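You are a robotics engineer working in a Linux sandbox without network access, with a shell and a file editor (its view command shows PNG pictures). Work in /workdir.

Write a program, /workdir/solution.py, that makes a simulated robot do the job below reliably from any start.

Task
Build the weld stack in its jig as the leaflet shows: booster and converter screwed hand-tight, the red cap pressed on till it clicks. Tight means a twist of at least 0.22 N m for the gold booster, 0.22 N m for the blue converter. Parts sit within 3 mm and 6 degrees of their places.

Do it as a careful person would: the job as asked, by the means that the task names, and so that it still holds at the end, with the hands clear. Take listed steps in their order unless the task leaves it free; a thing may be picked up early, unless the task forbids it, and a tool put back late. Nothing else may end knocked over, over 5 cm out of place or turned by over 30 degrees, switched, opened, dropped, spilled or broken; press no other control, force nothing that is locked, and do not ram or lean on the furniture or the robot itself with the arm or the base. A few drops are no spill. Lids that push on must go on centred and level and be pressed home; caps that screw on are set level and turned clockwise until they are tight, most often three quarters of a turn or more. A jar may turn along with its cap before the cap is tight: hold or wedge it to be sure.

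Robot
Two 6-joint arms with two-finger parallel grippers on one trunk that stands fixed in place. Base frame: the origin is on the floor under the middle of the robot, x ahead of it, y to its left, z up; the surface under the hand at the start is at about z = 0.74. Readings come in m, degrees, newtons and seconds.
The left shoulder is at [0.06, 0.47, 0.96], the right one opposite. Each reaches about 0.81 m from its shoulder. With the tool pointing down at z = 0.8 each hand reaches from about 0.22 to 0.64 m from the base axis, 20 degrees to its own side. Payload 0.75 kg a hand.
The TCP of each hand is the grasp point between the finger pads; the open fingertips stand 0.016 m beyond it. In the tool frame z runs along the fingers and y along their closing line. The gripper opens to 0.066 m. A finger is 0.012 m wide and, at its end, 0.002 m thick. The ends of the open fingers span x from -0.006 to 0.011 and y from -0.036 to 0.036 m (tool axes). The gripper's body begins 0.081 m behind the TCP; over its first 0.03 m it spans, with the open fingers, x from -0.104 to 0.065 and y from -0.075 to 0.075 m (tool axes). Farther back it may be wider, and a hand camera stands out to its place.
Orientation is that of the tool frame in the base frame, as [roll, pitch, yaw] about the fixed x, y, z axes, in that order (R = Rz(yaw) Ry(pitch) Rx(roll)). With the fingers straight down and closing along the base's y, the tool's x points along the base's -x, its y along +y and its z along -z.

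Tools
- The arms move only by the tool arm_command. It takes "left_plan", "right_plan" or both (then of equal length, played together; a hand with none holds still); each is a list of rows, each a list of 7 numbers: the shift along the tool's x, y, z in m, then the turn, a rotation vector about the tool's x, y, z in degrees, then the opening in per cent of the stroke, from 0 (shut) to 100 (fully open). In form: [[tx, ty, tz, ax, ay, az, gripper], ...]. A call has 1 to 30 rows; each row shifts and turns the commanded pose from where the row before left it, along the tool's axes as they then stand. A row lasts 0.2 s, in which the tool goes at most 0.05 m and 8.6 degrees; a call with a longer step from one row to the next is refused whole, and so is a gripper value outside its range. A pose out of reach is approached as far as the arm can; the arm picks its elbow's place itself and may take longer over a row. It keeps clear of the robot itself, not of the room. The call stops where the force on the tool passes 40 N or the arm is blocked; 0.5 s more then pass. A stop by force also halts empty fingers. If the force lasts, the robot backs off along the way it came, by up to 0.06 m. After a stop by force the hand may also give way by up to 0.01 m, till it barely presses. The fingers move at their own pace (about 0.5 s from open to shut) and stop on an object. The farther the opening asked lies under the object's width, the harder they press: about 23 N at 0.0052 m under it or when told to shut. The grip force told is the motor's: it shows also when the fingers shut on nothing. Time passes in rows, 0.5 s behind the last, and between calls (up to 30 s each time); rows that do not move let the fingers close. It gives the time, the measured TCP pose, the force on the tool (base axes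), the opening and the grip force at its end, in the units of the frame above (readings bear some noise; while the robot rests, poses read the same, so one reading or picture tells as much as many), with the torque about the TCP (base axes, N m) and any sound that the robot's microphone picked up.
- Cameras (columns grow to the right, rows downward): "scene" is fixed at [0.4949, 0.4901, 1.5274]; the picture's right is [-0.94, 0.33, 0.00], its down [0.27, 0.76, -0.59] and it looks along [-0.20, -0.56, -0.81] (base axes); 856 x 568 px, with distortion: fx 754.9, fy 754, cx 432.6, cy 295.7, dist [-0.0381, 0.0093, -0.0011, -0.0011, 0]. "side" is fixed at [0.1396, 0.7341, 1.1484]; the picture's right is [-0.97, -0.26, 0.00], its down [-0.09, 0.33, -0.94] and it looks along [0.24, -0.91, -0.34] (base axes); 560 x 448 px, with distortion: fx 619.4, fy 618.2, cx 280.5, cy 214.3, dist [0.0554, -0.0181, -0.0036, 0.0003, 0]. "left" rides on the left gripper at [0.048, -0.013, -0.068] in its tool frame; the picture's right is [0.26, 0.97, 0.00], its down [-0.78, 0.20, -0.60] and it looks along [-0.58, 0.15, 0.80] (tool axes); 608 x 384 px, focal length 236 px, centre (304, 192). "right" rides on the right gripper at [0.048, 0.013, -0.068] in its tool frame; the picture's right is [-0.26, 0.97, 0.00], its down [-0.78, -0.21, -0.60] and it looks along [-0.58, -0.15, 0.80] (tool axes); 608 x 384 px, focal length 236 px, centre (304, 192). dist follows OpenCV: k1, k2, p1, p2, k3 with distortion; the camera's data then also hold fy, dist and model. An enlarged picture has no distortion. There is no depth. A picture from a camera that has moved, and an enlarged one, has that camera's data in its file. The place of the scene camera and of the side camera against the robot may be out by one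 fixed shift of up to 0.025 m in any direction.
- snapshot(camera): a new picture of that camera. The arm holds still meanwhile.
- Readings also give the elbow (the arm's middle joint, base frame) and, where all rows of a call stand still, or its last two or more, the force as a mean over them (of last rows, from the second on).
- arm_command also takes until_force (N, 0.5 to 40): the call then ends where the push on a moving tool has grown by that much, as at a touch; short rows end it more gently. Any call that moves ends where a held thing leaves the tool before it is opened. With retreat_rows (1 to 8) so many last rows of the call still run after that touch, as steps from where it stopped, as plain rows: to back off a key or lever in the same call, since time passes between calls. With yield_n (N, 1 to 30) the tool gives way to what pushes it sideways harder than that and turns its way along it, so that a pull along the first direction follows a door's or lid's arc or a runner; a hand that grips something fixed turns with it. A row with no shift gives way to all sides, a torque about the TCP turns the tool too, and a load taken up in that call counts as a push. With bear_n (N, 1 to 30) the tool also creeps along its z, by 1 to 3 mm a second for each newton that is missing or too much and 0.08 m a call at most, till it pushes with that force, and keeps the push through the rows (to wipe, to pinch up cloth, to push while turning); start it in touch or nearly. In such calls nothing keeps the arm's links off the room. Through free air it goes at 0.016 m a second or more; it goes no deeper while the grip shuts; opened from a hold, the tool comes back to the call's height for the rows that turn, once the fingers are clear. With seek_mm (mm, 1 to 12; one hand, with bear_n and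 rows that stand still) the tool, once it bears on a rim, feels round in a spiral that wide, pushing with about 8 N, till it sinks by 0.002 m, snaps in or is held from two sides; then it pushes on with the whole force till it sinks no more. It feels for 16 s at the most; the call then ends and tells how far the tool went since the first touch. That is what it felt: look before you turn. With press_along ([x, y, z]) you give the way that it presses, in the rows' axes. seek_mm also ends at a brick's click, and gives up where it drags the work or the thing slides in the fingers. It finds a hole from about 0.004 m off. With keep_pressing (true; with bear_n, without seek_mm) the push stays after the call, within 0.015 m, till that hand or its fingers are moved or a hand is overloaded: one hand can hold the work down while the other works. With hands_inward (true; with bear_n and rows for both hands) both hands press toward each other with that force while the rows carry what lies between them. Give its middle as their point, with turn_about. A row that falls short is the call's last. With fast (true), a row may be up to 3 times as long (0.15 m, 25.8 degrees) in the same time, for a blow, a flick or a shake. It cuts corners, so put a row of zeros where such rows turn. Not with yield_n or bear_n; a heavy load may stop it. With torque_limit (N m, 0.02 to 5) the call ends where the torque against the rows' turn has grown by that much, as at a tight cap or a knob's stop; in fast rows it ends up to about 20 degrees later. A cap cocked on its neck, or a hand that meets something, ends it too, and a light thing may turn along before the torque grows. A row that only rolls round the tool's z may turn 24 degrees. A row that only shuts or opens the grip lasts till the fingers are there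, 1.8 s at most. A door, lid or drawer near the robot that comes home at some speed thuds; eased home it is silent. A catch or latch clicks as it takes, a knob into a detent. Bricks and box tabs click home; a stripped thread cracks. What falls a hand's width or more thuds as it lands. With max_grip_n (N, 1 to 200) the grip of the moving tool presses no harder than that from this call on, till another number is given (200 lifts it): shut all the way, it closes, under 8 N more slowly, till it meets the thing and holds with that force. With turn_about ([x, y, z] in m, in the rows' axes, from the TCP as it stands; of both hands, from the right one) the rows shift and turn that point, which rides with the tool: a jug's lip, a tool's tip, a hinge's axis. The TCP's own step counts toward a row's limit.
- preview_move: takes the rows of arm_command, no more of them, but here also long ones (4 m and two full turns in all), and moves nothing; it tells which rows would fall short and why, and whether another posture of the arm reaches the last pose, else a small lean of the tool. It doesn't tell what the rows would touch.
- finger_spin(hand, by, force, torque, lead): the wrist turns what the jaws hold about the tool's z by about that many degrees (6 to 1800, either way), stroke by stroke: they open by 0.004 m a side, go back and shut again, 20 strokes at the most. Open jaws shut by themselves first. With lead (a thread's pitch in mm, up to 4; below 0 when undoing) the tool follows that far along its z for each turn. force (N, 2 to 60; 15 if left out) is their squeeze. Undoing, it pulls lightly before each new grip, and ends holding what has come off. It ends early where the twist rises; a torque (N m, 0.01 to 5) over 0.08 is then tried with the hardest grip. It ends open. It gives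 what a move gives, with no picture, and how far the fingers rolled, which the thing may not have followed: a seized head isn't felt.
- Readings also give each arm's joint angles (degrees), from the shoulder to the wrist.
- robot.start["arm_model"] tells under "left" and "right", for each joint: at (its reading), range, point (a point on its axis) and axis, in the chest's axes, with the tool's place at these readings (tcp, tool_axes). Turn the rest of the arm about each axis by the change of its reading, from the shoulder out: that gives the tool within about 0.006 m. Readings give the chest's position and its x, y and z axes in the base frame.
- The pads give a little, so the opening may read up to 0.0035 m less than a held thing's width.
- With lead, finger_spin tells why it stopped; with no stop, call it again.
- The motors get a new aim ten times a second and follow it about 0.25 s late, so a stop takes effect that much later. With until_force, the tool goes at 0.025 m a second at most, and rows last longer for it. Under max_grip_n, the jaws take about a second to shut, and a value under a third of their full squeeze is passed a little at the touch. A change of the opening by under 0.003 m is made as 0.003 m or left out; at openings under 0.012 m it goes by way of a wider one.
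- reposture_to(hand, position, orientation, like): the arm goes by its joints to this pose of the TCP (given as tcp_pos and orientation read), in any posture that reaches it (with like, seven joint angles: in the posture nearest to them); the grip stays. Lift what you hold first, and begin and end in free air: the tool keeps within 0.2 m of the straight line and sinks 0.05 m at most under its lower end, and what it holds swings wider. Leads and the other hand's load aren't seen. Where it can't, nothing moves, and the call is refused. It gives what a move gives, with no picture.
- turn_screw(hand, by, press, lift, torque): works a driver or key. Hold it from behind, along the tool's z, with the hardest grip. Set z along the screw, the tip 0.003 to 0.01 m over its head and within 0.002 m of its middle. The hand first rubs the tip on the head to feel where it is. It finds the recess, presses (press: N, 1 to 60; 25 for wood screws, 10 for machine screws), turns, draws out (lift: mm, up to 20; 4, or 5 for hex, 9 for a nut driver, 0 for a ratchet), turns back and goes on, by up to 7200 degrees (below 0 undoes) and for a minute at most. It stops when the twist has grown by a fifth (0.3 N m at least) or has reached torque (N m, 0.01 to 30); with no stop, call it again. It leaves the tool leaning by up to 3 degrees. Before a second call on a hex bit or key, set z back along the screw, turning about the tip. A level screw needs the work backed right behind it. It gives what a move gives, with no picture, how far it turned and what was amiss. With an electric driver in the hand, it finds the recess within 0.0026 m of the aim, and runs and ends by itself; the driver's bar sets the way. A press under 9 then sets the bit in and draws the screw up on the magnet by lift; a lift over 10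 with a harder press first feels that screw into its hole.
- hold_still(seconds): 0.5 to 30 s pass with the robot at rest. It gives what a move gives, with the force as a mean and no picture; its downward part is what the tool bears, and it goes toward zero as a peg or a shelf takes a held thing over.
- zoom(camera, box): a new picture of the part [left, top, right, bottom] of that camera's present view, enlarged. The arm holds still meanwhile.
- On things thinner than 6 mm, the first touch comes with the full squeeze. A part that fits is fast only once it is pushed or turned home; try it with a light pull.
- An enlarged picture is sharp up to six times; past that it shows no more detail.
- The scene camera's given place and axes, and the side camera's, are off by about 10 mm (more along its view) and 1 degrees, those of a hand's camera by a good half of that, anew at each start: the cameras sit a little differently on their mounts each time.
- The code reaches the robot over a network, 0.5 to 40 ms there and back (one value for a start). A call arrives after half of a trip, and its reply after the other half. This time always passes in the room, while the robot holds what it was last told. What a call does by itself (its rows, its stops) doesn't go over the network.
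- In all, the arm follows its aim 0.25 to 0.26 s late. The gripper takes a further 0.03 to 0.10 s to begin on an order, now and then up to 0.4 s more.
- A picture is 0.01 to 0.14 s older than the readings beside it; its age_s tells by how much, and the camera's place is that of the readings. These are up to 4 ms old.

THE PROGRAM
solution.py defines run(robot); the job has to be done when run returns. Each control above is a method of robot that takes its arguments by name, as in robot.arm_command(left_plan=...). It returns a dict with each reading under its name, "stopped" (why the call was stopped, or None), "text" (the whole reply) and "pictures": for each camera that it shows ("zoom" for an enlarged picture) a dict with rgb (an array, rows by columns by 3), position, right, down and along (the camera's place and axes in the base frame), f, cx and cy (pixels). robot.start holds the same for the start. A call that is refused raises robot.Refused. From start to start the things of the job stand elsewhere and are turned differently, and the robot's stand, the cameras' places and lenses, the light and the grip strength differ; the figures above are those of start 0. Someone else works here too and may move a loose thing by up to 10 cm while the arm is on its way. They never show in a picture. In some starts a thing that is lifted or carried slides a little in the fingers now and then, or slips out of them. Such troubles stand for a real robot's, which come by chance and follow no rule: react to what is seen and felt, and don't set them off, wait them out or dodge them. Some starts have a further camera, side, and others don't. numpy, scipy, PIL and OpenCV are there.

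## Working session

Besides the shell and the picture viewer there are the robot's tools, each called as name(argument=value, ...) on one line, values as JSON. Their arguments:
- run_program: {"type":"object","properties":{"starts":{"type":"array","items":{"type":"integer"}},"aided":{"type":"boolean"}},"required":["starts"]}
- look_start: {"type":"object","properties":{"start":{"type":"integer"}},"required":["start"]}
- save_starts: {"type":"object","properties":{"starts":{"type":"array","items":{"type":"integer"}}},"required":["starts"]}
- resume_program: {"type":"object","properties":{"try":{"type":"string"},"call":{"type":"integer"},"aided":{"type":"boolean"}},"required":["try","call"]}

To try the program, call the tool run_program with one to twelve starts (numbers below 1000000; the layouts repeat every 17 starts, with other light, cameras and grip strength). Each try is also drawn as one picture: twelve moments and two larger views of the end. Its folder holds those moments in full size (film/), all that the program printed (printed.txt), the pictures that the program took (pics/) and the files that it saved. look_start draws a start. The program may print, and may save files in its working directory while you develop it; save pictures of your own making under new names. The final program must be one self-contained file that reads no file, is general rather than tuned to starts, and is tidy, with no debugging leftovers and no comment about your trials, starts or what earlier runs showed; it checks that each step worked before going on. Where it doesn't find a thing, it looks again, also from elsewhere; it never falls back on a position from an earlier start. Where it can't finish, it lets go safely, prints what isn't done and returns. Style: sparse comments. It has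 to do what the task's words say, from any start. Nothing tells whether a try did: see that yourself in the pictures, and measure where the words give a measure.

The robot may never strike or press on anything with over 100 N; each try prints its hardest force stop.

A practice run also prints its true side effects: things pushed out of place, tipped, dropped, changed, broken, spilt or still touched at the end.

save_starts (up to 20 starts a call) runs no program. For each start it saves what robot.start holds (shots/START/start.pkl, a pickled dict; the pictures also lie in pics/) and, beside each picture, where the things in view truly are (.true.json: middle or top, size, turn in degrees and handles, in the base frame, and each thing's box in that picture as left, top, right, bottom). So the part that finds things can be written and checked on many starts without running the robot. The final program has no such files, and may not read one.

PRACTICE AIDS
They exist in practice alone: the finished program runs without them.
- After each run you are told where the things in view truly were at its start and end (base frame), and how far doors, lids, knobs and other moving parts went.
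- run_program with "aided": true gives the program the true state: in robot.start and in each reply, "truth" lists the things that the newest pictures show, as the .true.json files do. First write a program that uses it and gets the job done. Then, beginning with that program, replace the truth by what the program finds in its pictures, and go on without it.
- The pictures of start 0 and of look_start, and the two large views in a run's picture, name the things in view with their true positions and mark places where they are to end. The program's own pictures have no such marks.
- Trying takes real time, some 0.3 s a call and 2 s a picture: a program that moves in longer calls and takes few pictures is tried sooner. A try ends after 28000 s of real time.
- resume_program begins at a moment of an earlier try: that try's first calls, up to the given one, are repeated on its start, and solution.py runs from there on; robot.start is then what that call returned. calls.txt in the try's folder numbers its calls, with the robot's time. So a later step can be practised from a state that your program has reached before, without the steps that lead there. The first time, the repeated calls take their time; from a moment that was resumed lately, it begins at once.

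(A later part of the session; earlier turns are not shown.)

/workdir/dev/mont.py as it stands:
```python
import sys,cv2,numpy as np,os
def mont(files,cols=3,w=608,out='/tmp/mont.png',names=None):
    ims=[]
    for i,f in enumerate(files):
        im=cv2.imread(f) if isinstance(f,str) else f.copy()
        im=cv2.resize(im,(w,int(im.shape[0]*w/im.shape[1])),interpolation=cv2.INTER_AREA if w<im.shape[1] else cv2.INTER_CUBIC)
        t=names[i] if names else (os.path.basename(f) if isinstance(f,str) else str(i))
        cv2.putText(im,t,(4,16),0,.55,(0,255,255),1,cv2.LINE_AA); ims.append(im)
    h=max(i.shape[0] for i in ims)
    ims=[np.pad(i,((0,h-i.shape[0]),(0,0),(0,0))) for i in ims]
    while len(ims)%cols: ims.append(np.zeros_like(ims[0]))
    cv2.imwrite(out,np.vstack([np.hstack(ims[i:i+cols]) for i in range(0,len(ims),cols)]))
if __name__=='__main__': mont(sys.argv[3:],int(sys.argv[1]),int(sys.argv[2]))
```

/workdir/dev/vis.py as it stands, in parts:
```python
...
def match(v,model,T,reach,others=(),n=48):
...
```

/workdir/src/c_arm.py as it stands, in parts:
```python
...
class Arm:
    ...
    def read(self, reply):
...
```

View /workdir/runs/043_start40/film.png

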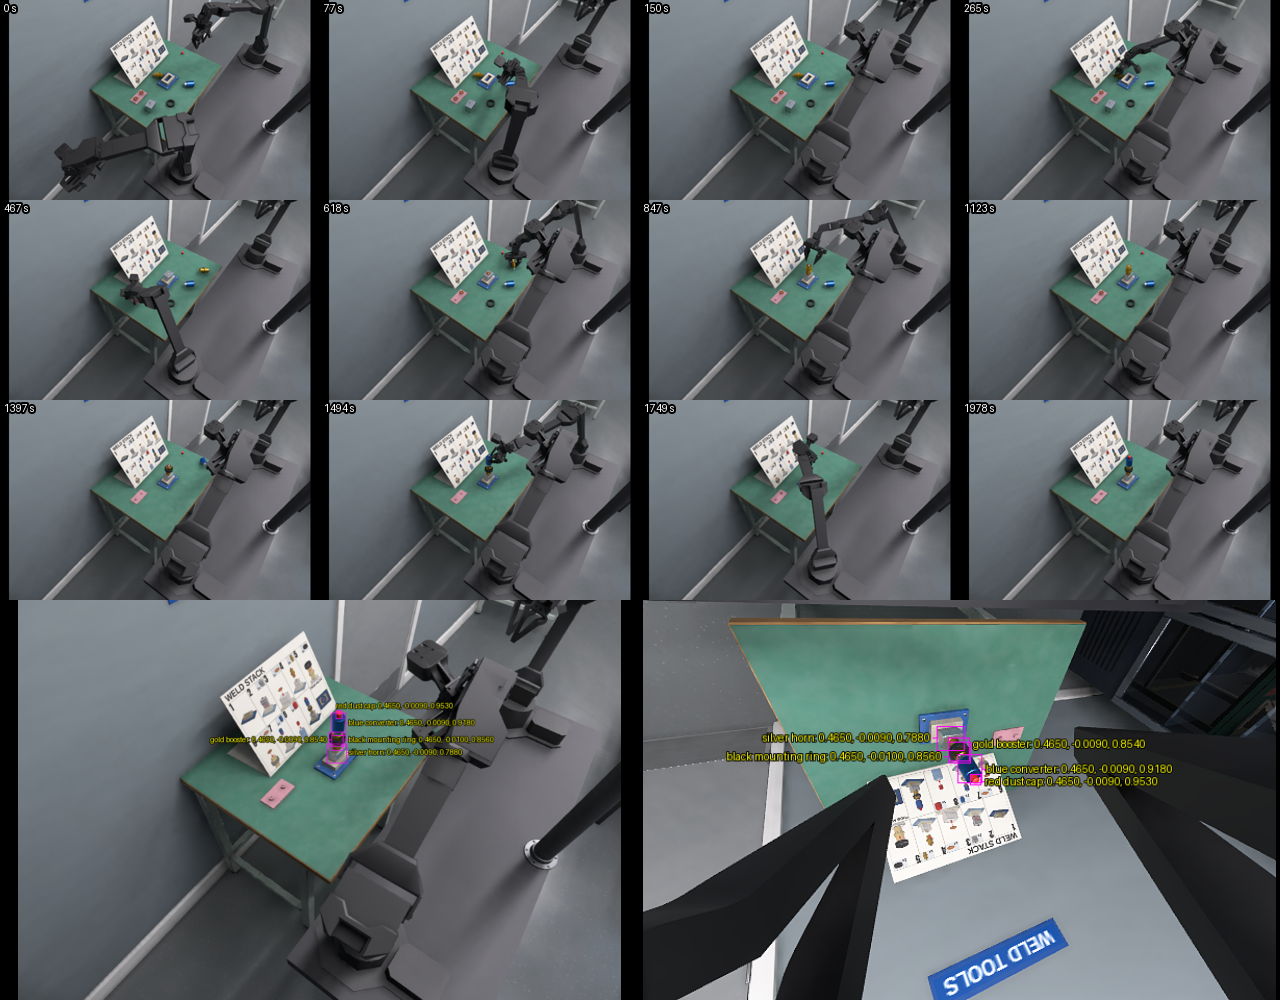

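```bash
cd /workdir && echo 38; grep -h horn runs/043_start38/truth.txt | head -4; echo 40; grep -h opening runs/043_start40/detail.txt | head -20; grep -h booster runs/043_start40/truth.txt | awk '{c=substr($1,2)+0} c<570' | cut -c1-90| tail -42; grep -h converter runs/043_start40/truth.txt | awk '{c=substr($1,2)+0} c>1060&&c<1125' | cut -c1-90; grep HEARD runs/043_start4[02]/log.txt
```

```text
38
[1] silver horn (0.352, 0.149, 0.778) 86.0 0
[104] silver horn (0.333, 0.12, 0.779) 86.0 1
[105] silver horn (0.3, 0.07, 0.779) 83.0 0
[145] silver horn (0.299, 0.071, 0.817) 84.0 0
40
[119 135s]   opening 37.3 for 34.0
[157 185s]   opening 37.1 for 34.0
[194 234s]   opening 36.5 for 34.0
[230 283s]   opening 33.0 for 34.0
[231 286s]   opening 32.9 for 34.0
[235 292s]   opening 32.9 for 32.9
[293 359s]   opening 41.6 for 42.0
[294 362s]   opening 41.6 for 42.0
[296 364s]   opening 41.6 for 41.6
[314 384s]   opening 41.6 for 41.6
[388 476s]   opening 28.9 for 30.0
[389 478s]   opening 28.9 for 30.0
[393 482s]   opening 28.9 for 28.9
[412 502s]   opening 28.9 for 28.9
[481 589s]   opening 32.8 for 34.0
[482 592s]   opening 32.8 for 34.0
[484 594s]   opening 32.8 for 32.8
[534 655s]   opening 32.8 for 34.0
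[535 658s]   opening 32.8 for 34.0
[578 712s]   opening 32.8 for 34.0
[232] gold booster (0.548, 0.02, 0.886) 90.0 95
[233] gold booster (0.303, -0.234, 0.802) -62.0 102
[234] gold booster (0.312, -0.233, 0.788) -63.0 103
[235] gold booster (0.312, -0.232, 0.786) -62.0 102
[236] gold booster (0.312, -0.232, 0.785) -62.0 102
[238] gold booster (0.31, -0.231, 0.782) -62.0 102
[239] gold booster (0.309, -0.232, 0.778) -62.0 102
[240] gold booster (0.308, -0.232, 0.775) -62.0 102
[241] gold booster (0.306, -0.233, 0.773) -62.0 102
[242] gold booster (0.305, -0.233, 0.769) -61.0 102
[243] gold booster (0.305, -0.233, 0.768) -61.0 102
[244] gold booster (0.305, -0.233, 0.766) -61.0 102
[245] gold booster (0.304, -0.234, 0.765) -61.0 102
[246] gold booster (0.303, -0.234, 0.764) -61.0 102
[247] gold booster (0.302, -0.234, 0.764) -61.0 102
[249] gold booster (0.302, -0.235, 0.763) -61.0 102
[251] gold booster (0.302, -0.234, 0.762) -61.0 102
[252] gold booster (0.302, -0.234, 0.761) -61.0 102
[256] gold booster (0.302, -0.234, 0.761) -60.0 101
[480] gold booster (0.303, -0.235, 0.761) -59.0 101
[482] gold booster (0.302, -0.235, 0.801) -59.0 101
[483] gold booster (0.397, -0.233, 0.802) -150.0 101
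[484] gold booster (0.407, -0.232, 0.788) -150.0 101
[485] gold booster (0.408, -0.232, 0.787) -150.0 101
[487] gold booster (0.407, -0.232, 0.78) -152.0 102
[488] gold booster (0.404, -0.232, 0.781) -152.0 102
[489] gold booster (0.404, -0.232, 0.777) -152.0 102
[490] gold booster (0.403, -0.232, 0.775) -152.0 102
[491] gold booster (0.402, -0.233, 0.773) -152.0 102
[492] gold booster (0.401, -0.233, 0.77) -152.0 102
[493] gold booster (0.4, -0.233, 0.768) -152.0 102
[494] gold booster (0.399, -0.234, 0.766) -152.0 102
[495] gold booster (0.398, -0.234, 0.765) -152.0 102
[496] gold booster (0.398, -0.233, 0.764) -152.0 102
[498] gold booster (0.398, -0.233, 0.763) -152.0 102
[500] gold booster (0.398, -0.234, 0.763) -152.0 102
[501] gold booster (0.398, -0.234, 0.761) -152.0 102
[505] gold booster (0.399, -0.234, 0.761) -150.0 101
[533] gold booster (0.398, -0.235, 0.761) -149.0 101
[535] gold booster (0.397, -0.236, 0.801) -150.0 101
[536] gold booster (0.412, -0.191, 0.761) 64.0 101
[537] gold booster (0.412, -0.19, 0.761) 64.0 101
[1062] blue converter (0.323, -0.061, 0.8) -46.0 90
[1063] blue converter (0.367, -0.296, 0.843) -152.0 88
[1064] blue converter (0.351, -0.306, 0.801) 52.0 90
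[1065] blue converter (0.359, -0.305, 0.787) 21.0 90
[1066] blue converter (0.361, -0.304, 0.787) -37.0 90
[1068] blue converter (0.359, -0.305, 0.78) -47.0 90
[1069] blue converter (0.359, -0.305, 0.776) -41.0 90
[1070] blue converter (0.356, -0.306, 0.773) -44.0 90
[1071] blue converter (0.355, -0.306, 0.771) -51.0 90
[1072] blue converter (0.354, -0.305, 0.769) -60.0 90
[1073] blue converter (0.354, -0.305, 0.768) -62.0 90
[1074] blue converter (0.352, -0.306, 0.767) -47.0 90
[1075] blue converter (0.351, -0.306, 0.766) -53.0 90
[1076] blue converter (0.351, -0.306, 0.764) -43.0 90
[1077] blue converter (0.351, -0.306, 0.764) -38.0 90
[1078] blue converter (0.35, -0.306, 0.763) -28.0 90
[1079] blue converter (0.35, -0.307, 0.762) -21.0 91
[1080] blue converter (0.35, -0.307, 0.761) -19.0 91
[1081] blue converter (0.35, -0.307, 0.761) -19.0 90
[1082] blue converter (0.35, -0.307, 0.761) -16.0 91
[1083] blue converter (0.351, -0.305, 0.761) 46.0 90
[1092] blue converter (0.429, -0.314, 0.761) 47.0 90
runs/043_start40/log.txt:[1484 1957s] HEARD snap
runs/043_start42/log.txt:[1557 2042s] HEARD snap
```

```bash
cd /workdir && sed -n '33,40p' runs/043_start42/log.txt; grep -h opening runs/043_start42/detail.txt | head -3;  grep -h booster runs/043_start42/truth.txt | head -12; awk '{c=substr($1,2)+0} c>200&&c<660' runs/043_start42/log.txt | grep -v "in hand\|held " | uniq | cut -c1-130; grep washer runs/043_start42/truth.txt | awk '{c=substr($1,2)+0} c>230&&c<660' | grep -v holder | awk 'NR%4==0' | cut -c1-80
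```

```text
[92 99s] aside booster 7.6
[97 108s] before booster | booster 0.77
[116 133s] short -0.9 miss [-0.1 -0.   0.9  0.2  0.3 -0.1]
[121 140s] TROUBLE the right arm was stopped: stopped (right hand): the held thing left the tool; the commanded pose is now the measured one
[135 157s] scene | jig 0.77
[138 161s] inspect booster colour 0.98 | booster 0.75
[144 166s] scene | jig 0.77
[144 166s] plan horn cost 1.6 take 0.8 right 32 90 True [ 0.4665 -0.159   0.7497] [0. 0. 1.]
[119 136s]   opening 33.2 for 34.0
[120 138s]   opening 33.2 for 34.0
[169 197s]   opening 55.7 for 56.0
[1] gold booster (0.576, -0.104, 0.761) 120.0 101
[118] gold booster (0.577, -0.104, 0.761) 118.0 101
[120] gold booster (0.577, -0.105, 0.8) 118.0 101
[121] gold booster (0.596, -0.189, 0.761) 17.0 101
[688] gold booster (0.595, -0.19, 0.8) 18.0 101
[689] gold booster (0.547, -0.335, 0.784) 110.0 117
[690] gold booster (0.425, -0.453, 0.801) -173.0 100
[691] gold booster (0.431, -0.455, 0.786) -172.0 100
[692] gold booster (0.433, -0.455, 0.786) -172.0 100
[694] gold booster (0.431, -0.454, 0.78) -172.0 101
[695] gold booster (0.429, -0.455, 0.776) -172.0 101
[696] gold booster (0.428, -0.455, 0.774) -172.0 101
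[206 245s] at [ 1.3 -0.2  0.1] [-2.87 -1.68  2.67]
[215 257s] gauge horn | jig 0.80 horn 0.74 ; jig 0.76 horn 0.69
[215 257s] measured [0.51 0.39 0.09] lean 0.2 [ 0.4669 -0.1586  0.7883]
[215 257s] CHECKPOINT horn placed 215
[221 262s] scene | jig 0.76
[221 262s] plan first washer cost 4.5 take 3.9 right 39 0 True [ 0.4668 -0.1587  0.8138] [0. 0. 1.]
[225 267s] before first washer | first washer 0.65
[242 289s] short -0.5 miss [ 0.1 -0.4  0.5 -0.4 -0.2 -0.3]
[264 317s] miss [0.2 0.3]
[264 317s] at [-0.4  0.1 13.7] [ 0.07 -0.39  0.92]
[269 324s] at [ 0.1  0.5 12.3] [-0.72 -1.24  4.48]
[286 344s] miss [0.1 0.1]
[286 344s] at [-0.3 -0.1 13.9] [-1.24 -0.18  1.18]
[291 351s] at [ 0.2  0.1 12.4] [-1.55 -1.2   4.28]
[309 372s] miss [ 0.1 -0.1]
[309 372s] at [-0.2 -0.2 13.6] [-0.13 -0.06  1.19]
[314 379s] at [ 0.3  0.1 12.2] [-0.91 -1.19  4.22]
[331 399s] miss [-0. -0.]
[331 399s] at [-0.3 -0.3 12.6] [-1.   -0.7   0.93]
[336 405s] at [ 0.6  0.5 12.1] [-0.77 -1.56  4.44]
[354 427s] miss [0.2 0. ]
[354 427s] at [-0.2 -0.1 13.9] [-0.52 -0.21  0.77]
[358 432s] at [ 0.2  0.5 12.1] [-0.57 -0.93  3.81]
[377 455s] miss [-0.3 -0.1]
[377 455s] at [-0.5 -0.5 14. ] [0.46 0.06 0.96]
[382 462s] at [-0.1  0.3 11.9] [-0.97 -1.57  4.43]
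[400 483s] miss [0.1 0.2]
[400 483s] at [-0.4  0.  13.8] [-1.02 -0.24  1.21]
[405 490s] at [ 1.   0.4 12.4] [-1.43 -1.15  4.27]
[423 510s] miss [-0.1 -0.3]
[423 510s] at [-0.2 -0.6 13.9] [ 0.16 -0.17  1.2 ]
[429 518s] at [-0.1  0.2 11.9] [-0.98 -1.5   4.71]
[446 538s] miss [-0.1  0.3]
[446 538s] at [-0.6 -0.1 13.6] [-0.78 -0.34  1.05]
[451 545s] at [-0.1  0.1 12.3] [-1.9  -1.35  4.26]
[469 566s] miss [-0.4 -0.2]
[469 566s] at [-0.5 -0.7 13.1] [-1.63 -0.75  0.83]
[474 573s] at [ 0.4  0.6 12.3] [-1.61 -1.27  4.3 ]
[492 594s] miss [ 0.5 -0.1]
[492 594s] at [ 0.1  0.  13.9] [-0.66 -0.25  0.93]
[496 599s] at [ 0.4  0.2 12.2] [-0.83 -1.28  4.34]
[513 619s] miss [-0.  0.]
[513 619s] at [-0.4 -0.3 13.1] [-0.74 -0.57  1.11]
[518 626s] at [ 0.4  0.2 12.2] [-0.63 -1.39  4.38]
[519 627s] TROUBLE the first washer doesn't go on
[557 679s] gauge first washer | jig 0.77 first washer 0.28 horn 0.67 ; jig 0.75 first washer 0.31 horn 0.70
[557 679s] measured [0.02 0.24 0.14] lean 1.5 [ 0.4668 -0.1582  0.8149]
[563 684s] scene | jig 0.76
[566 687s] inspect holder colour 0.96 | holder 0.67
[569 689s] plan first washer cost 4.5 take 3.9 right 39 0 True [ 0.4668 -0.1585  0.8137] [0. 0. 1.]
[574 696s] before first washer | first washer 0.65
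[591 718s] short -0.2 miss [-0.5 -0.3  0.2 -0.3  0.1 -0.1]
[614 748s] miss [-0.2  0.4]
[614 748s] at [-0.7 -0.1 12.8] [-0.15 -0.41  1.23]
[618 753s] at [-0.3  0.5 12.1] [-0.73 -1.08  4.49]
[637 776s] miss [0.7 0. ]
[637 776s] at [ 0.2  0.2 13.8] [-0.12 -0.51  1.44]
[647 789s] at [0.6 2.  4.9] [-1.43 -1.72  5.09]
[656 802s] gauge first washer | jig 0.77 first washer 0.70 horn 0.68 ; jig 0.74 first washer 0.68 horn 0.66
[656 802s] measured [ 0.31 -0.13 -0.15] lean 1.6 [ 0.4672 -0.1586  0.8146]
[656 802s] CHECKPOINT first washer placed 656
[247] copper washer (0.474, -0.158, 0.932) -39.0 8
[252] copper washer (0.47, -0.162, 0.848) -38.0 0
[256] copper washer (0.466, -0.162, 0.835) -38.0 1
[262] copper washer (0.465, -0.161, 0.831) -38.0 1
[268] copper washer (0.465, -0.161, 0.828) -38.0 0
[273] copper washer (0.47, -0.163, 0.855) -38.0 0
[278] copper washer (0.467, -0.163, 0.839) -38.0 0
[282] copper washer (0.465, -0.162, 0.832) -38.0 0
[288] copper washer (0.464, -0.162, 0.828) -37.0 0
[294] copper washer (0.468, -0.163, 0.856) -38.0 0
[299] copper washer (0.468, -0.164, 0.84) -38.0 0
[304] copper washer (0.466, -0.162, 0.833) -38.0 0
[315] copper washer (0.463, -0.163, 0.844) -38.0 0
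[320] copper washer (0.469, -0.163, 0.848) -37.0 0
[324] copper washer (0.467, -0.163, 0.837) -37.0 0
[329] copper washer (0.465, -0.162, 0.831) -37.0 0
[338] copper washer (0.465, -0.163, 0.868) -37.0 0
[345] copper washer (0.468, -0.163, 0.838) -37.0 0
[351] copper washer (0.465, -0.163, 0.831) -37.0 0
[364] copper washer (0.47, -0.163, 0.847) -37.0 0
[370] copper washer (0.466, -0.163, 0.833) -37.0 0
[378] copper washer (0.464, -0.163, 0.828) -37.0 0
[389] copper washer (0.469, -0.164, 0.844) -37.0 0
[393] copper washer (0.466, -0.163, 0.835) -37.0 0
[400] copper washer (0.465, -0.163, 0.829) -37.0 0
[411] copper washer (0.47, -0.164, 0.848) -37.0 0
[424] copper washer (0.464, -0.163, 0.829) -37.0 0
[442] copper washer (0.465, -0.161, 0.833) -37.0 0
[453] copper washer (0.465, -0.162, 0.868) -36.0 0
[462] copper washer (0.467, -0.162, 0.835) -37.0 0
[480] copper washer (0.47, -0.163, 0.848) -37.0 1
[484] copper washer (0.467, -0.163, 0.837) -37.0 1
[488] copper washer (0.465, -0.162, 0.832) -37.0 1
[494] copper washer (0.465, -0.162, 0.828) -37.0 1
[502] copper washer (0.47, -0.163, 0.848) -36.0 0
[513] copper washer (0.465, -0.162, 0.829) -36.0 0
[522] copper washer (0.466, 0.099, 0.793) -80.0 3
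[526] copper washer (0.465, 0.099, 0.774) -80.0 2
[530] copper washer (0.466, 0.1, 0.773) -80.0 3
[534] copper washer (0.466, 0.1, 0.77) -80.0 3
[538] copper washer (0.466, 0.1, 0.764) -80.0 3
[542] copper washer (0.465, 0.099, 0.756) -80.0 3
[595] copper washer (0.465, 0.098, 0.79) -80.0 1
[599] copper washer (0.471, -0.163, 0.855) -35.0 1
[604] copper washer (0.468, -0.162, 0.839) -35.0 0
[608] copper washer (0.466, -0.162, 0.833) -35.0 0
[612] copper washer (0.465, -0.161, 0.831) -35.0 0
[617] copper washer (0.465, -0.161, 0.828) -35.0 0
[622] copper washer (0.471, -0.163, 0.856) -35.0 1
[627] copper washer (0.468, -0.163, 0.839) -35.0 0
[639] copper washer (0.466, -0.161, 0.828) -35.0 0
[645] copper washer (0.465, -0.16, 0.821) -35.0 0
```

```bash
cd /workdir && ls runs/043_start42/dbg | sed -n '38,75p' | tr '\n' ' '; grep -h "cam \|held first\|in hand\|moved by" runs/043_start42/detail.txt | awk '{c=substr($1,2)+0} c>220&&c<345' | cut -c1-150; grep -h "^\[[0-9]* [0-9]*s\] \(right\|left\|chi\)" runs/043_start42/log.txt; grep -h "horn\|jig" runs/043_start42/truth.txt | tail -3; cd runs/043_start42/dbg; python3 /workdir/dev/mont.py 2 800 $(ls *before* | sed -n 3p) $(ls *held* | sed -n '2p;3p;6p')
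```

```text
0251_0_held.png 0274_0_held.png 0296_0_held.png 0319_0_held.png 0341_0_held.png 0363_0_held.png 0387_0_held.png 0410_0_held.png 0434_0_held.png 0456_0_held.png 0479_0_held.png 0501_0_held.png 0557_0_gauge.png 0557_1_gauge.png 0563_0_scene.png 0566_0_inspect.png 0574_0_before.png 0600_0_held.png 0623_0_held.png 0656_0_gauge.png 0656_1_gauge.png 0662_0_scene.png 0666_0_before.png 0693_0_held.png 0717_0_scene.png 0721_0_before.png 0750_0_held.png 0810_0_scene.png 0814_0_before.png 0839_0_held.png 0869_0_gauge.png 0869_1_gauge.png 0873_0_before.png 0919_0_gauge.png 0949_0_gauge.png 0979_0_gauge.png 1009_0_gauge.png 1019_0_gauge.png [225 267s]   moved by [-1.3974  2.9085 -3.0801] colour 0.96
[251 300s]   cam [-0.26  0.05 -0.31 -0.15 -0.07 -0.09] base [ 0.1  -0.23  0.02  0.11  0.26  0.  ]
[251 300s] held first washer | jig 0.29 first washer 0.77 horn 0.71
[251 300s] in hand moved [-0.3 -1.  -0.5 -0.  -0.8  0. ]
[274 328s]   cam [-0.4   0.25 -0.07 -0.12 -0.04 -0.06] base [0.05 0.1  0.   0.02 0.16 0.01]
[274 328s] held first washer | jig 0.32 first washer 0.75 horn 0.70
[274 328s] in hand moved [-0.1 -0.1  0.  -0.1 -0.3  0.1]
[296 354s]   cam [-0.27  0.22  0.03 -0.07 -0.03 -0.05] base [-0.03  0.13 -0.01  0.03  0.08  0.01]
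[296 354s] held first washer | jig 0.00 first washer 0.75 horn 0.71
[296 354s] in hand moved [-0.1  0.2  0.3  0.   0.  -0. ]
[319 382s]   cam [-0.24  0.16  0.03 -0.06 -0.03 -0.05] base [-0.01  0.06 -0.    0.05  0.07  0.01]
[319 382s] held first washer | jig 0.29 first washer 0.76 horn 0.71
[319 382s] in hand moved [ 0.  -0.   0.1 -0.  -0.3  0. ]
[341 409s]   cam [-0.18  0.22  0.15 -0.06 -0.02 -0.04] base [-0.06  0.08 -0.01  0.03  0.04 -0.  ]
[341 409s] held first washer | jig 0.10 first washer 0.76 horn 0.70
[341 409s] in hand moved [-0.   0.1 -0.   0.  -0.  -0. ]
[65 74s] right [-1.38 -0.2  -0.03  4.85  0.2  -1.59] [ 4.7 -4.5 -5.4] [-0.15 -0.17 -0.03] [ 2.1 -3.2  0.1]
[65 74s] left [ 0.03  0.23 -0.37  0.55 -1.11 -0.34] [ 2.8  1.9 -0.5] [ 0.36  0.18 -0.63] [-2.1  3.2  0.1]
[65 74s] chi [0.5, 0.5, 0.6, 0.8, 0.9, 1.5, 0.9, 1.5, 1.2, 1.3, 0.7, 0.6, 0.6, 0.6, 0.6, 0.4, 0.9, 0.6, 0.4]
[1429] silver horn (0.465, -0.16, 0.788) 91.0 0
[1558] silver horn (0.465, -0.159, 0.789) 89.0 0
[1559] silver horn (0.465, -0.159, 0.789) 89.0 1
```

View /tmp/mont.png

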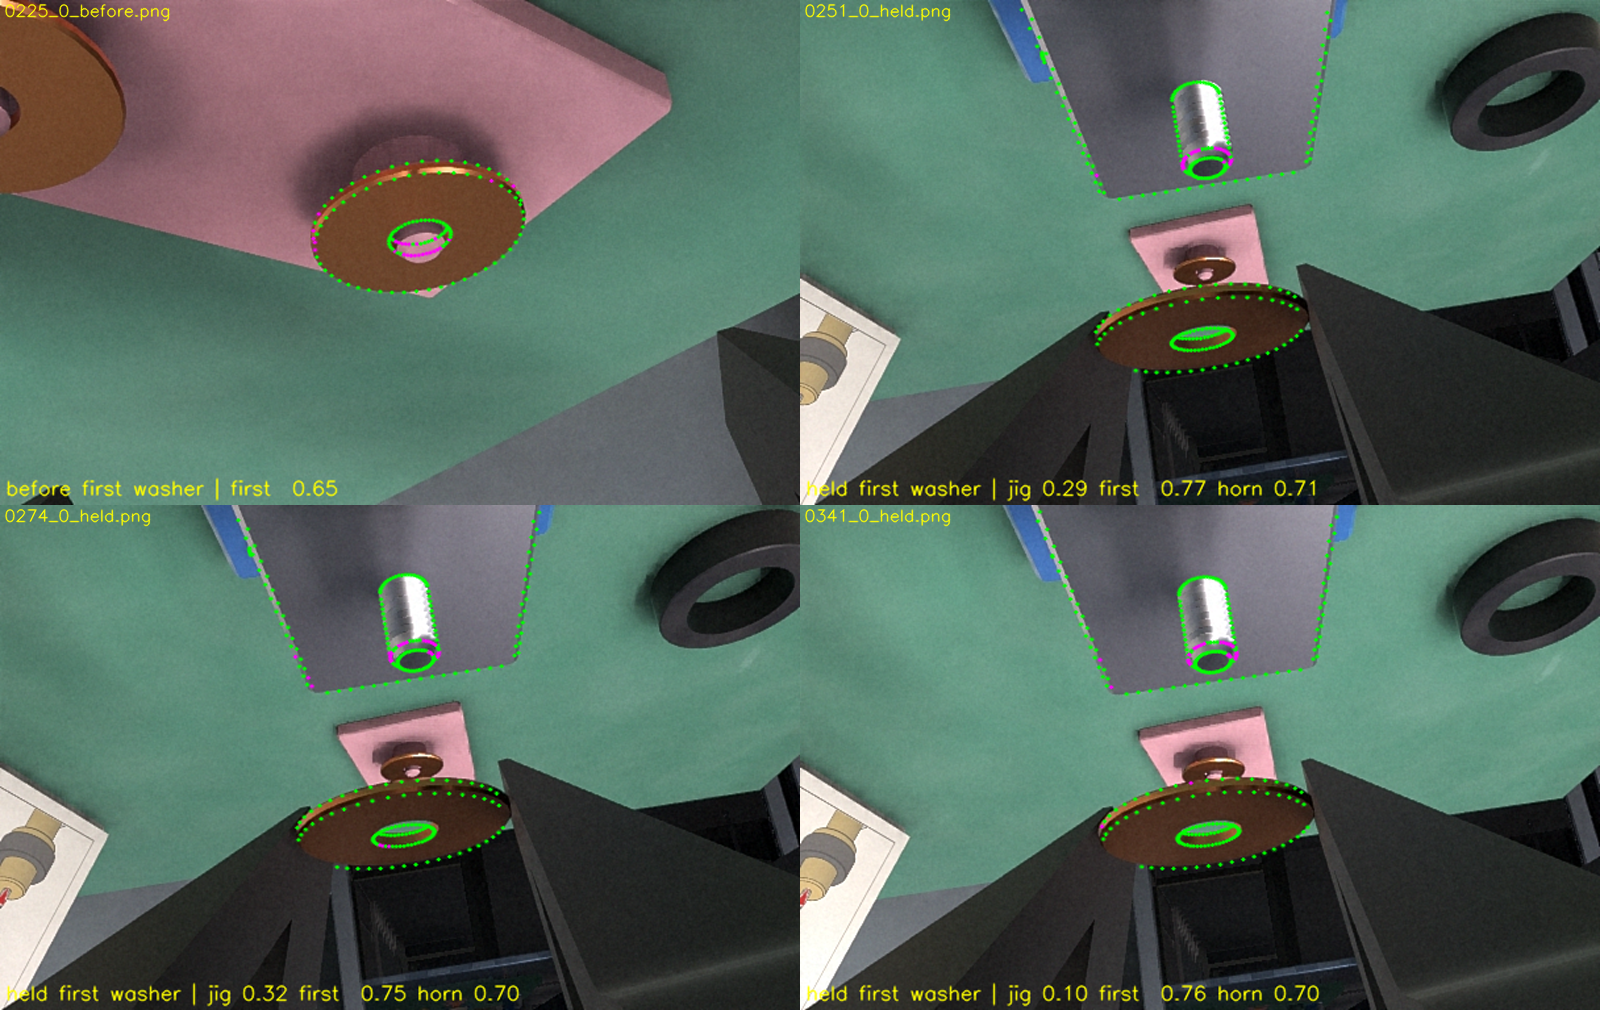

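```bash
cd /workdir && cat > dev/stat.py <<'E'
import sys,glob,re
for d in sorted(glob.glob(f'/workdir/runs/{sys.argv[1]}_start*')):
    print('==',d[-11:])
    L=open(d+'/detail.txt').read().splitlines(); cur=None; out=[]
    for i,l in enumerate(L):
        l=re.sub(r'^\[\d+ \d+s\] +','',l)
        if l.startswith('plan'):
            m=re.match(r'plan (.*) cost (\S+) take (\S+) (\w+) (\S+) (\S+) (\w+)',l); cur=dict(n=m[1],arm=m[4][0]+m[5],last=m[7],miss=0,at=[],mv='',ih=''); out.append(cur)
        elif cur is None: pass
        elif l.startswith('moved by') and not cur['mv']: cur['mv']=[round(float(x),1) for x in re.search(r'\[(.*)\]',l)[1].split()]
        elif l.startswith('miss'): cur['miss']+=1
        elif l.startswith('in hand') and not cur['ih']: cur['ih']=l[14:]
        elif l.startswith('at '): cur['at'].append(re.search(r'\[(.*?)\]',l)[1])
    for c in out:
        if len(sys.argv)<3 or sys.argv[2] in c['n']: print(f"{c['n'][:9]:9} {c['arm']:6} {c['last'][0]} before {str(c['mv']):20} inhand {c['ih']:36} tries {c['miss']} end {c['at'][-1] if c['at'] else ''}")
E
python3 dev/stat.py 043
```

```text
== 043_start35
horn      l46    T before [-0.6, -0.7, -0.2]   inhand [ 0.5 -0.5 -0.4  0.2  0.1  0.2]      tries 1 end -0.7 -0.9  0.3
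first was l32    T before [-0.3, -0.3, -1.7]   inhand [-1.1  1.3  0.4 -0.2 -0.8  0.1]      tries 1 end  0.9 -1.2  4.9
booster   r104   F before [0.2, 0.2, 0.0]      inhand [ 0.2  0.6 -0.9 -0.2 -0.9 -0.8]      tries 0 end 
booster   r68    F before [-1.3, -0.1, -1.3]   inhand [ 0.3 -0.5  1.6 -0.  -1.1  0.1]      tries 0 end 
booster   r32    T before [0.0, 0.0, 0.9]      inhand [-0.7 -1.1  0.7 -0.1 -0.2  0.1]      tries 1 end 0.6 0.9 4.1
ring      r25    T before [0.6, 0.9, -1.1]     inhand [ 0.4 -0.3  0.1 -0.1  0.1  0. ]      tries 1 end  1.5  0.3 -0.7
second wa l32    T before [-0.1, -0.2, -1.0]   inhand [-0.4  0.4  1.4 -0.2 -0.3  0.1]      tries 2 end  1.2 -0.7  3.7
converter l116   F before [-0.2, -0.3, 0.1]    inhand [-0.1  1.8  0.5 -0.2  0.3 -0.5]      tries 0 end 
converter l46    T before [-3.1, 3.6, 0.1]     inhand [-0.   1.2  1.8 -0.  -1.3  0. ]      tries 1 end  0.6 -0.7  4.8
cap       r32    T before [-0.3, 0.7, -0.2]    inhand [-1.   1.4  0.4  1.1  2.7 -0.7]      tries 1 end  1.2  0.5 -0. 
== 043_start37
horn      r39    T before [0.3, 0.1, -1.2]     inhand [-0.  -0.1  0.  -0.1  0.1 -0.1]      tries 1 end  0.3 -0.2 -0.3
first was l25    T before [-0.9, 0.2, -2.0]    inhand [-1.4  1.7 -0.1 -0.2 -0.5  0.1]      tries 1 end  1.1 -0.2  4.6
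booster   r68    F before [-0.2, -0.4, 0.0]    inhand [ 0.4 -2.1  0.8  0.  -3.8  0. ]      tries 0 end 
booster   r25    T before [-0.5, -0.7, 1.0]    inhand [-0.4 -0.5  0.6 -0.6  0.1  0.3]      tries 2 end 1.1 1.6 5.4
ring      l25    T before [0.3, 0.4, 0.1]      inhand [ 0.1 -1.2  0.5  0.3 -0.9 -0.1]      tries 3 end  0.2 -0.6 -0.1
second wa l25    T before [-0.0, 0.0, -1.6]    inhand [-0.7 -0.2  1.1  0.2 -0.2 -0.1]      tries 3 end  1.1 -1.8  4.2
converter r46    T before [-1.2, 0.3, -1.0]    inhand [-0.3  1.2  0.6 -0.2  0.4  0.2]      tries 1 end 1.3 0.3 4.5
cap       r25    T before [-0.0, -0.2, -0.1]   inhand [-1.5  1.1  0.2 -1.6  2.8  0.7]      tries 1 end 0.5 0.6 0.3
== 043_start38
horn      l32    T before [-4.0, 5.3, -1.7]    inhand                                      tries 0 end 
horn      l25    T before [-0.1, -0.3, 0.4]    inhand [ 0.  -0.2 -0.2 -0.1 -0.1 -0.1]      tries 3 end  0.2 -1.3  0.4
first was l25    T before [-0.0, 1.2, -2.1]    inhand [-0.2 -1.3 -0.4 -0.1 -0.3  0. ]      tries 2 end  0.9 -1.2  3.8
booster   l128   F before [0.6, -0.5, -0.5]    inhand [ 0.1  0.2 -0.5 -0.1  0.  -0.1]      tries 0 end 
booster   l68    F before [0.1, 0.8, -0.2]     inhand [ 0.4  1.3  0.7  0.6  2.  -1.1]      tries 0 end 
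booster   l25    T before [1.1, -0.2, 0.7]     inhand [-0.1  0.1  0.3  1.2  0.1 -0.5]      tries 2 end  0.3 -0.5  5. 
ring      l25    T before [0.1, -0.1, -0.6]    inhand [-0.2  0.3 -0.2 -0.4  0.8  0.2]      tries 1 end -0.1 -1.1 -0. 
second wa l25    T before [0.5, 0.8, -1.8]     inhand [-0.4 -0.5  0.5  0.1  0.2 -0. ]      tries 2 end  1.  -0.7  4.5
converter r46    T before [-1.2, -0.4, -1.1]   inhand [-0.3 -0.1  0.3  0.   0.6  0. ]      tries 5 end 7.2 2.4 5.2
cap       r46    T before [-0.5, 0.8, -0.5]    inhand [-0.5  0.1 -0.1 -1.6  0.4  1.6]      tries 1 end 1.3 0.8 0.5
== 043_start40
horn      l32    T before [0.0, -0.4, -1.0]    inhand [-0.4  0.5  0.1  0.  -0.2  0.2]      tries 2 end -0.3 -0.7  0.3
first was l25    T before [-0.7, 0.4, -2.4]    inhand [-0.6 -0.   0.3 -0.1 -0.5  0. ]      tries 2 end  1.  -1.3  5.2
booster   r-104  F before [0.7, 0.2, -0.5]     inhand [ 0.1 -0.8 -1.1  0.1  1.  -0.5]      tries 0 end 
booster   r68    F before [0.6, 0.1, -0.2]     inhand                                      tries 0 end 
booster   r68    F before [0.5, 0.3, -0.3]     inhand [ 0.2 -0.5 -0.5 -0.1 -0.4  0.4]      tries 0 end 
booster   r25    T before [-0.3, 0.3, 0.7]     inhand [-0.2  0.6  0.1  0.5  0.  -0.2]      tries 1 end -0.1  0.   5.1
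ring      l25    T before [0.1, 0.5, 0.0]      inhand [-0.1 -0.7 -0.2 -0.4 -0.5  0.2]      tries 1 end -0.2 -0.7 -0.1
second wa l25    T before [-0.3, -0.0, -2.3]   inhand [-1.5 -0.4  1.1  0.1 -0.5 -0. ]      tries 1 end  0.9 -0.9  4.4
converter r-92   F before [0.1, -0.2, -0.3]    inhand [ 0.1 -0.2 -0.  -0.   0.3  0.2]      tries 0 end 
converter r46    T before [-1.5, -2.6, 0.3]    inhand                                      tries 0 end 
converter r46    T before [0.0, -0.0, 0.2]     inhand [-0.2  0.3  0.5  0.1  0.1 -0.1]      tries 2 end  1.7 -0.4  4.8
cap       r25    T before [0.2, 0.2, -0.1]     inhand [-0.9  1.5  2.3  0.9  3.7 -0.4]      tries 1 end 1.4 0.3 0.6
== 043_start42
horn      r32    T before [-1.9, -0.2, -1.7]   inhand [ 0.2 -0.6  0.4  0.2  0.2 -0. ]      tries 1 end  1.3 -0.2  0.1
first was r39    T before [-1.4, 2.9, -3.1]    inhand [-0.3 -1.  -0.5 -0.  -0.8  0. ]      tries 12 end  0.4  0.2 12.2
first was r39    T before [-1.1, 3.6, -2.8]    inhand [-0.1 -1.  -0.1  0.2 -0.6 -0.2]      tries 2 end 0.6 2.  4.9
booster   r-116  F before [-0.5, -0.1, 0.4]    inhand [-1.6 -0.5  1.   0.1  0.7 -0.2]      tries 0 end 
booster   r68    F before [-4.3, -1.9, 0.9]    inhand [ 0.9 -1.3 -0.4 -0.4 -4.4  0.9]      tries 0 end 
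booster   r18    T before [-2.2, 0.0, 1.9]     inhand [-0.4 -0.8  1.3 -0.2  0.1  0.1]      tries 1 end 0.8 0.3 5.2
ring      r18    T before [0.4, 0.7, -1.2]     inhand [-0.4  0.2  0.3 -0.1 -0.5  0. ]      tries 1 end  1.4 -0.7 -0.3
second wa r32    T before [-0.7, 2.6, -2.8]    inhand [-0.  -1.1  0.6  0.  -0.7 -0. ]      tries 1 end 1.7 1.5 4.8
converter r46    T before [0.2, -0.8, -0.6]    inhand [ 0.3  0.2 -0.1  0.1 -0.8 -0.1]      tries 1 end 0.4 0.4 5. 
cap       r18    T before [0.3, 0.2, 0.1]      inhand [-0.7  0.6  2.2 -0.3  4.2  0.1]      tries 1 end 1.1 0.8 0.6
== 043_start46
horn      l32    T before [-0.1, 0.2, 0.4]     inhand [-0.2 -0.5 -0.  -0.3  0.   0.4]      tries 2 end  0.2 -0.8  0.1
first was l25    T before [-0.1, 0.9, -0.7]    inhand [-0.6  0.2  0.4 -0.5 -0.8  0.2]      tries 1 end  0.9 -1.5  3.6
booster   r104   F before [0.6, -0.3, -0.2]    inhand [ 1.1  2.1 -0.2 -0.5 -1.7 -1.8]      tries 0 end 
booster   r68    F before [2.2, -0.1, -0.9]    inhand [ 0.8  0.4 -1.2  0.2 -1.8 -0.6]      tries 0 end 
booster   r25    T before [-0.1, -0.2, 1.3]    inhand [ 0.6 -1.3 -0.1 -0.2 -0.   0.1]      tries 1 end 0.1 0.1 5.4
ring      l25    T before [0.2, 0.2, -0.3]     inhand [-0.3  0.6  0.3 -0.4 -0.7  0.2]      tries 1 end  1.2 -0.3 -0.5
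second wa l32    T before [-0.6, 1.3, -0.8]    inhand [-0.6  0.7  1.7 -0.2 -0.5  0.1]      tries 1 end  0.8 -1.2  3.7
converter r58    F before [-0.8, 1.0, -0.4]    inhand [ 0.  -2.   0.1 -0.5 -0.1  0.7]      tries 0 end 
converter r25    T before [0.2, 0.1, 0.9]      inhand [ 0.4  1.9  0.8  0.7  0.1 -0.3]      tries 1 end 1.4 1.5 3.2
cap       r25    T before [0.7, -0.0, -0.5]    inhand [-1.2 -0.8  0.9  1.2  3.5 -0.5]      tries 2 end 1.1 1.  0.2
```

```bash
cd /workdir && grep -n "plan converter" runs/043_start38/detail.txt; awk '/plan converter/{f=1} f&&/CHECKPOINT/{exit} f' runs/043_start38/detail.txt | grep -v "glide\|unmoved\|cam \|opening" | uniq | cut -c1-130; grep -h converter runs/043_start38/truth.txt | tail -120 | awk '{c=substr($1,2)+0} c>1000&&c<1060' | cut -c1-70
```

```text
662:[899 1146s] plan converter cost 3.2 take 2.9 right 46 0 True [0.5102 0.0403 0.8808] [0. 0. 1.]
[899 1146s] plan converter cost 3.2 take 2.9 right 46 0 True [0.5102 0.0403 0.8808] [0. 0. 1.]
[903 1152s] before converter | converter 0.68
[903 1152s]   moved by [-1.2085 -0.4197 -1.0982] colour 0.7945205479452054
[922 1176s] short 0.3 miss [ 0.8  0.3 -0.3  0.  -0.3  0. ]
[926 1181s]   refused reposture_to it found no way there; nothing moved
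[927 1182s]   refused reposture_to it found no way there; nothing moved
[935 1190s] held converter | jig 0.00 converter 0.72 booster 0.00
[935 1190s] in hand moved [-0.3 -0.1  0.3  0.   0.6  0. ]
[945 1202s] miss [-1.2 -0. ]
[945 1202s] at [-1.  -1.2 11.6] [-1.98 -2.89 -2.44]
[952 1208s] held converter | jig 0.00 converter 0.73 booster 0.52
[952 1208s] in hand moved [ 0.   0.8  0.1  0.   0.1 -0. ]
[966 1226s] miss [-0.1  0.4]
[966 1226s] at [-0.6 -0.1 12.5] [-0.93 -1.19 -1.96]
[966 1226s]   sink 0.0 [504.1  36.4 946.9] [-0.93 -1.19 -1.96]
[967 1227s]   sink 0.3 [504.1  36.6 946.7] [-0.48 -0.39 -1.7 ]
[968 1228s]   sink 0.9 [504.4  36.9 946.1] [-0.29 -0.18 -1.62]
[969 1230s]   sink 1.4 [504.3  36.9 945.6] [-0.31 -0.53 -1.77]
[970 1231s]   sink 1.6 [504.3  37.  945.4] [-1.14 -1.13 -0.58]
[971 1232s]   sink 1.6 [504.4  37.  945.4] [-1.79 -2.08  0.86]
[972 1234s]   sink 1.6 [504.7  37.  945.4] [-1.49 -2.17  0.59]
[973 1235s]   sink 1.5 [504.9  37.2 945.5] [-1.85 -2.57  1.41]
[973 1235s] at [ 0.5  0.8 11. ] [-1.85 -2.57  1.41]
[974 1252s] at [ 8.3  1.1 11.2] [-0.61 -1.63  6.35]
[982 1258s] held converter | jig 0.00 converter 0.73 booster 0.00
[982 1258s] in hand moved [-0.1 -0.7 -0.1  0.   0.1 -0. ]
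[996 1276s] miss [1.  0.5]
[996 1276s] at [ 0.1  0.8 12.2] [-0.56 -0.84 -1.8 ]
[1003 1282s] held converter | jig 0.00 converter 0.73 booster 0.23
[1003 1282s] in hand moved [-0.3 -0.1  0.  -0.  -0.   0. ]
[1015 1297s] miss [-0.5  0.2]
[1015 1297s] at [-0.7 -0.5 12.3] [-2.91 -4.24 -2.74]
[1015 1297s]   sink 0.0 [503.5  37.  946.6] [-2.91 -4.24 -2.74]
[1016 1298s]   sink 0.2 [503.6  37.2 946.3] [-0.44 -0.34 -1.89]
[1017 1299s]   sink 0.5 [503.6  37.2 946. ] [-0.66 -0.7  -1.85]
[1018 1301s]   sink 0.7 [503.6  37.5 945.8] [-0.12 -0.35 -1.53]
[1019 1302s]   sink 0.9 [503.8  37.6 945.6] [-0.5  -0.19 -1.66]
[1020 1303s]   sink 1.2 [503.8  37.7 945.3] [-0.77 -0.63 -0.98]
[1021 1305s]   sink 1.2 [504.2  37.8 945.4] [-0.63 -0.75 -0.55]
[1022 1306s]   sink 1.0 [504.2  38.2 945.5] [0.32 0.55 0.75]
[1022 1306s] at [ 0.3  0.9 11.4] [0.32 0.55 0.75]
[1023 1324s] at [ 5.2  4.4 11.7] [-0.52  0.2   6.12]
[1030 1329s] held converter | jig 0.00 converter 0.74 booster 0.61
[1030 1329s] in hand moved [ 0.4  0.5 -0.1  0.   0.1 -0. ]
[1044 1347s] miss [ 0.2 -0.5]
[1044 1347s] at [ 0.2 -0.5 10.3] [-2.29 -3.3  -2.06]
[1044 1347s]   sink 0.0 [505.1  36.5 944.8] [-2.29 -3.3  -2.06]
[1045 1348s]   sink -0.0 [505.2  36.6 944.8] [-2.47 -3.53 -1.61]
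[1046 1349s]   sink -0.5 [505.8  37.2 945.3] [-0.39 -0.2  -0.33]
[1047 1350s]   sink -0.5 [506.1  37.3 945.3] [0.28 0.51 1.02]
[1047 1350s] at [ 1.6  0.4 10.8] [0.28 0.51 1.02]
[1048 1354s] stopped stopped in row 1 (right hand): it sank and bears again, or is held from two sides; the commanded pose is now 
[1048 1354s] at [7.2 2.4 5.2] [ 0.13 -0.62  4.44]
[1058 1365s] gauge converter | jig 0.00 converter 0.72 booster 0.46 ; jig 0.00 converter 0.72 booster 0.57
[1058 1365s] measured [-1.06 -0.2   4.9 ] lean 0.4 [0.5097 0.0392 0.9227]
[1001] blue converter (0.515, 0.036, 0.957) -150.0 0
[1002] blue converter (0.515, 0.036, 0.958) -150.0 0
[1004] blue converter (0.515, 0.038, 0.952) -150.0 1
[1005] blue converter (0.515, 0.037, 0.949) -150.0 0
[1006] blue converter (0.515, 0.038, 0.946) -150.0 1
[1007] blue converter (0.514, 0.039, 0.943) -150.0 1
[1008] blue converter (0.515, 0.04, 0.941) -150.0 1
[1010] blue converter (0.514, 0.04, 0.933) -150.0 0
[1013] blue converter (0.513, 0.041, 0.932) -150.0 0
[1014] blue converter (0.513, 0.042, 0.932) -150.0 0
[1015] blue converter (0.513, 0.042, 0.931) -150.0 0
[1017] blue converter (0.513, 0.042, 0.93) -150.0 0
[1018] blue converter (0.513, 0.042, 0.93) -149.0 0
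[1019] blue converter (0.514, 0.043, 0.93) -149.0 0
[1021] blue converter (0.514, 0.043, 0.93) -150.0 1
[1022] blue converter (0.514, 0.043, 0.93) -149.0 1
[1023] blue converter (0.518, 0.045, 0.93) -149.0 2
[1024] blue converter (0.518, 0.046, 0.93) -149.0 2
[1025] blue converter (0.517, 0.044, 0.951) -149.0 2
[1026] blue converter (0.514, 0.041, 0.972) -150.0 1
[1028] blue converter (0.514, 0.037, 0.958) -149.0 0
[1029] blue converter (0.514, 0.037, 0.957) -149.0 0
[1031] blue converter (0.516, 0.037, 0.953) -150.0 0
[1033] blue converter (0.516, 0.039, 0.949) -150.0 0
[1034] blue converter (0.516, 0.039, 0.946) -150.0 0
[1035] blue converter (0.515, 0.039, 0.943) -150.0 0
[1036] blue converter (0.515, 0.039, 0.94) -150.0 0
[1038] blue converter (0.515, 0.041, 0.937) -150.0 0
[1039] blue converter (0.515, 0.041, 0.934) -150.0 0
[1042] blue converter (0.515, 0.041, 0.933) -150.0 0
[1044] blue converter (0.515, 0.041, 0.929) -149.0 0
[1045] blue converter (0.515, 0.041, 0.929) -150.0 0
[1046] blue converter (0.516, 0.042, 0.93) -149.0 0
[1048] blue converter (0.52, 0.043, 0.924) -149.0 2
[1049] blue converter (0.52, 0.043, 0.924) -150.0 2
[1051] blue converter (0.515, 0.041, 0.923) -150.0 0
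```

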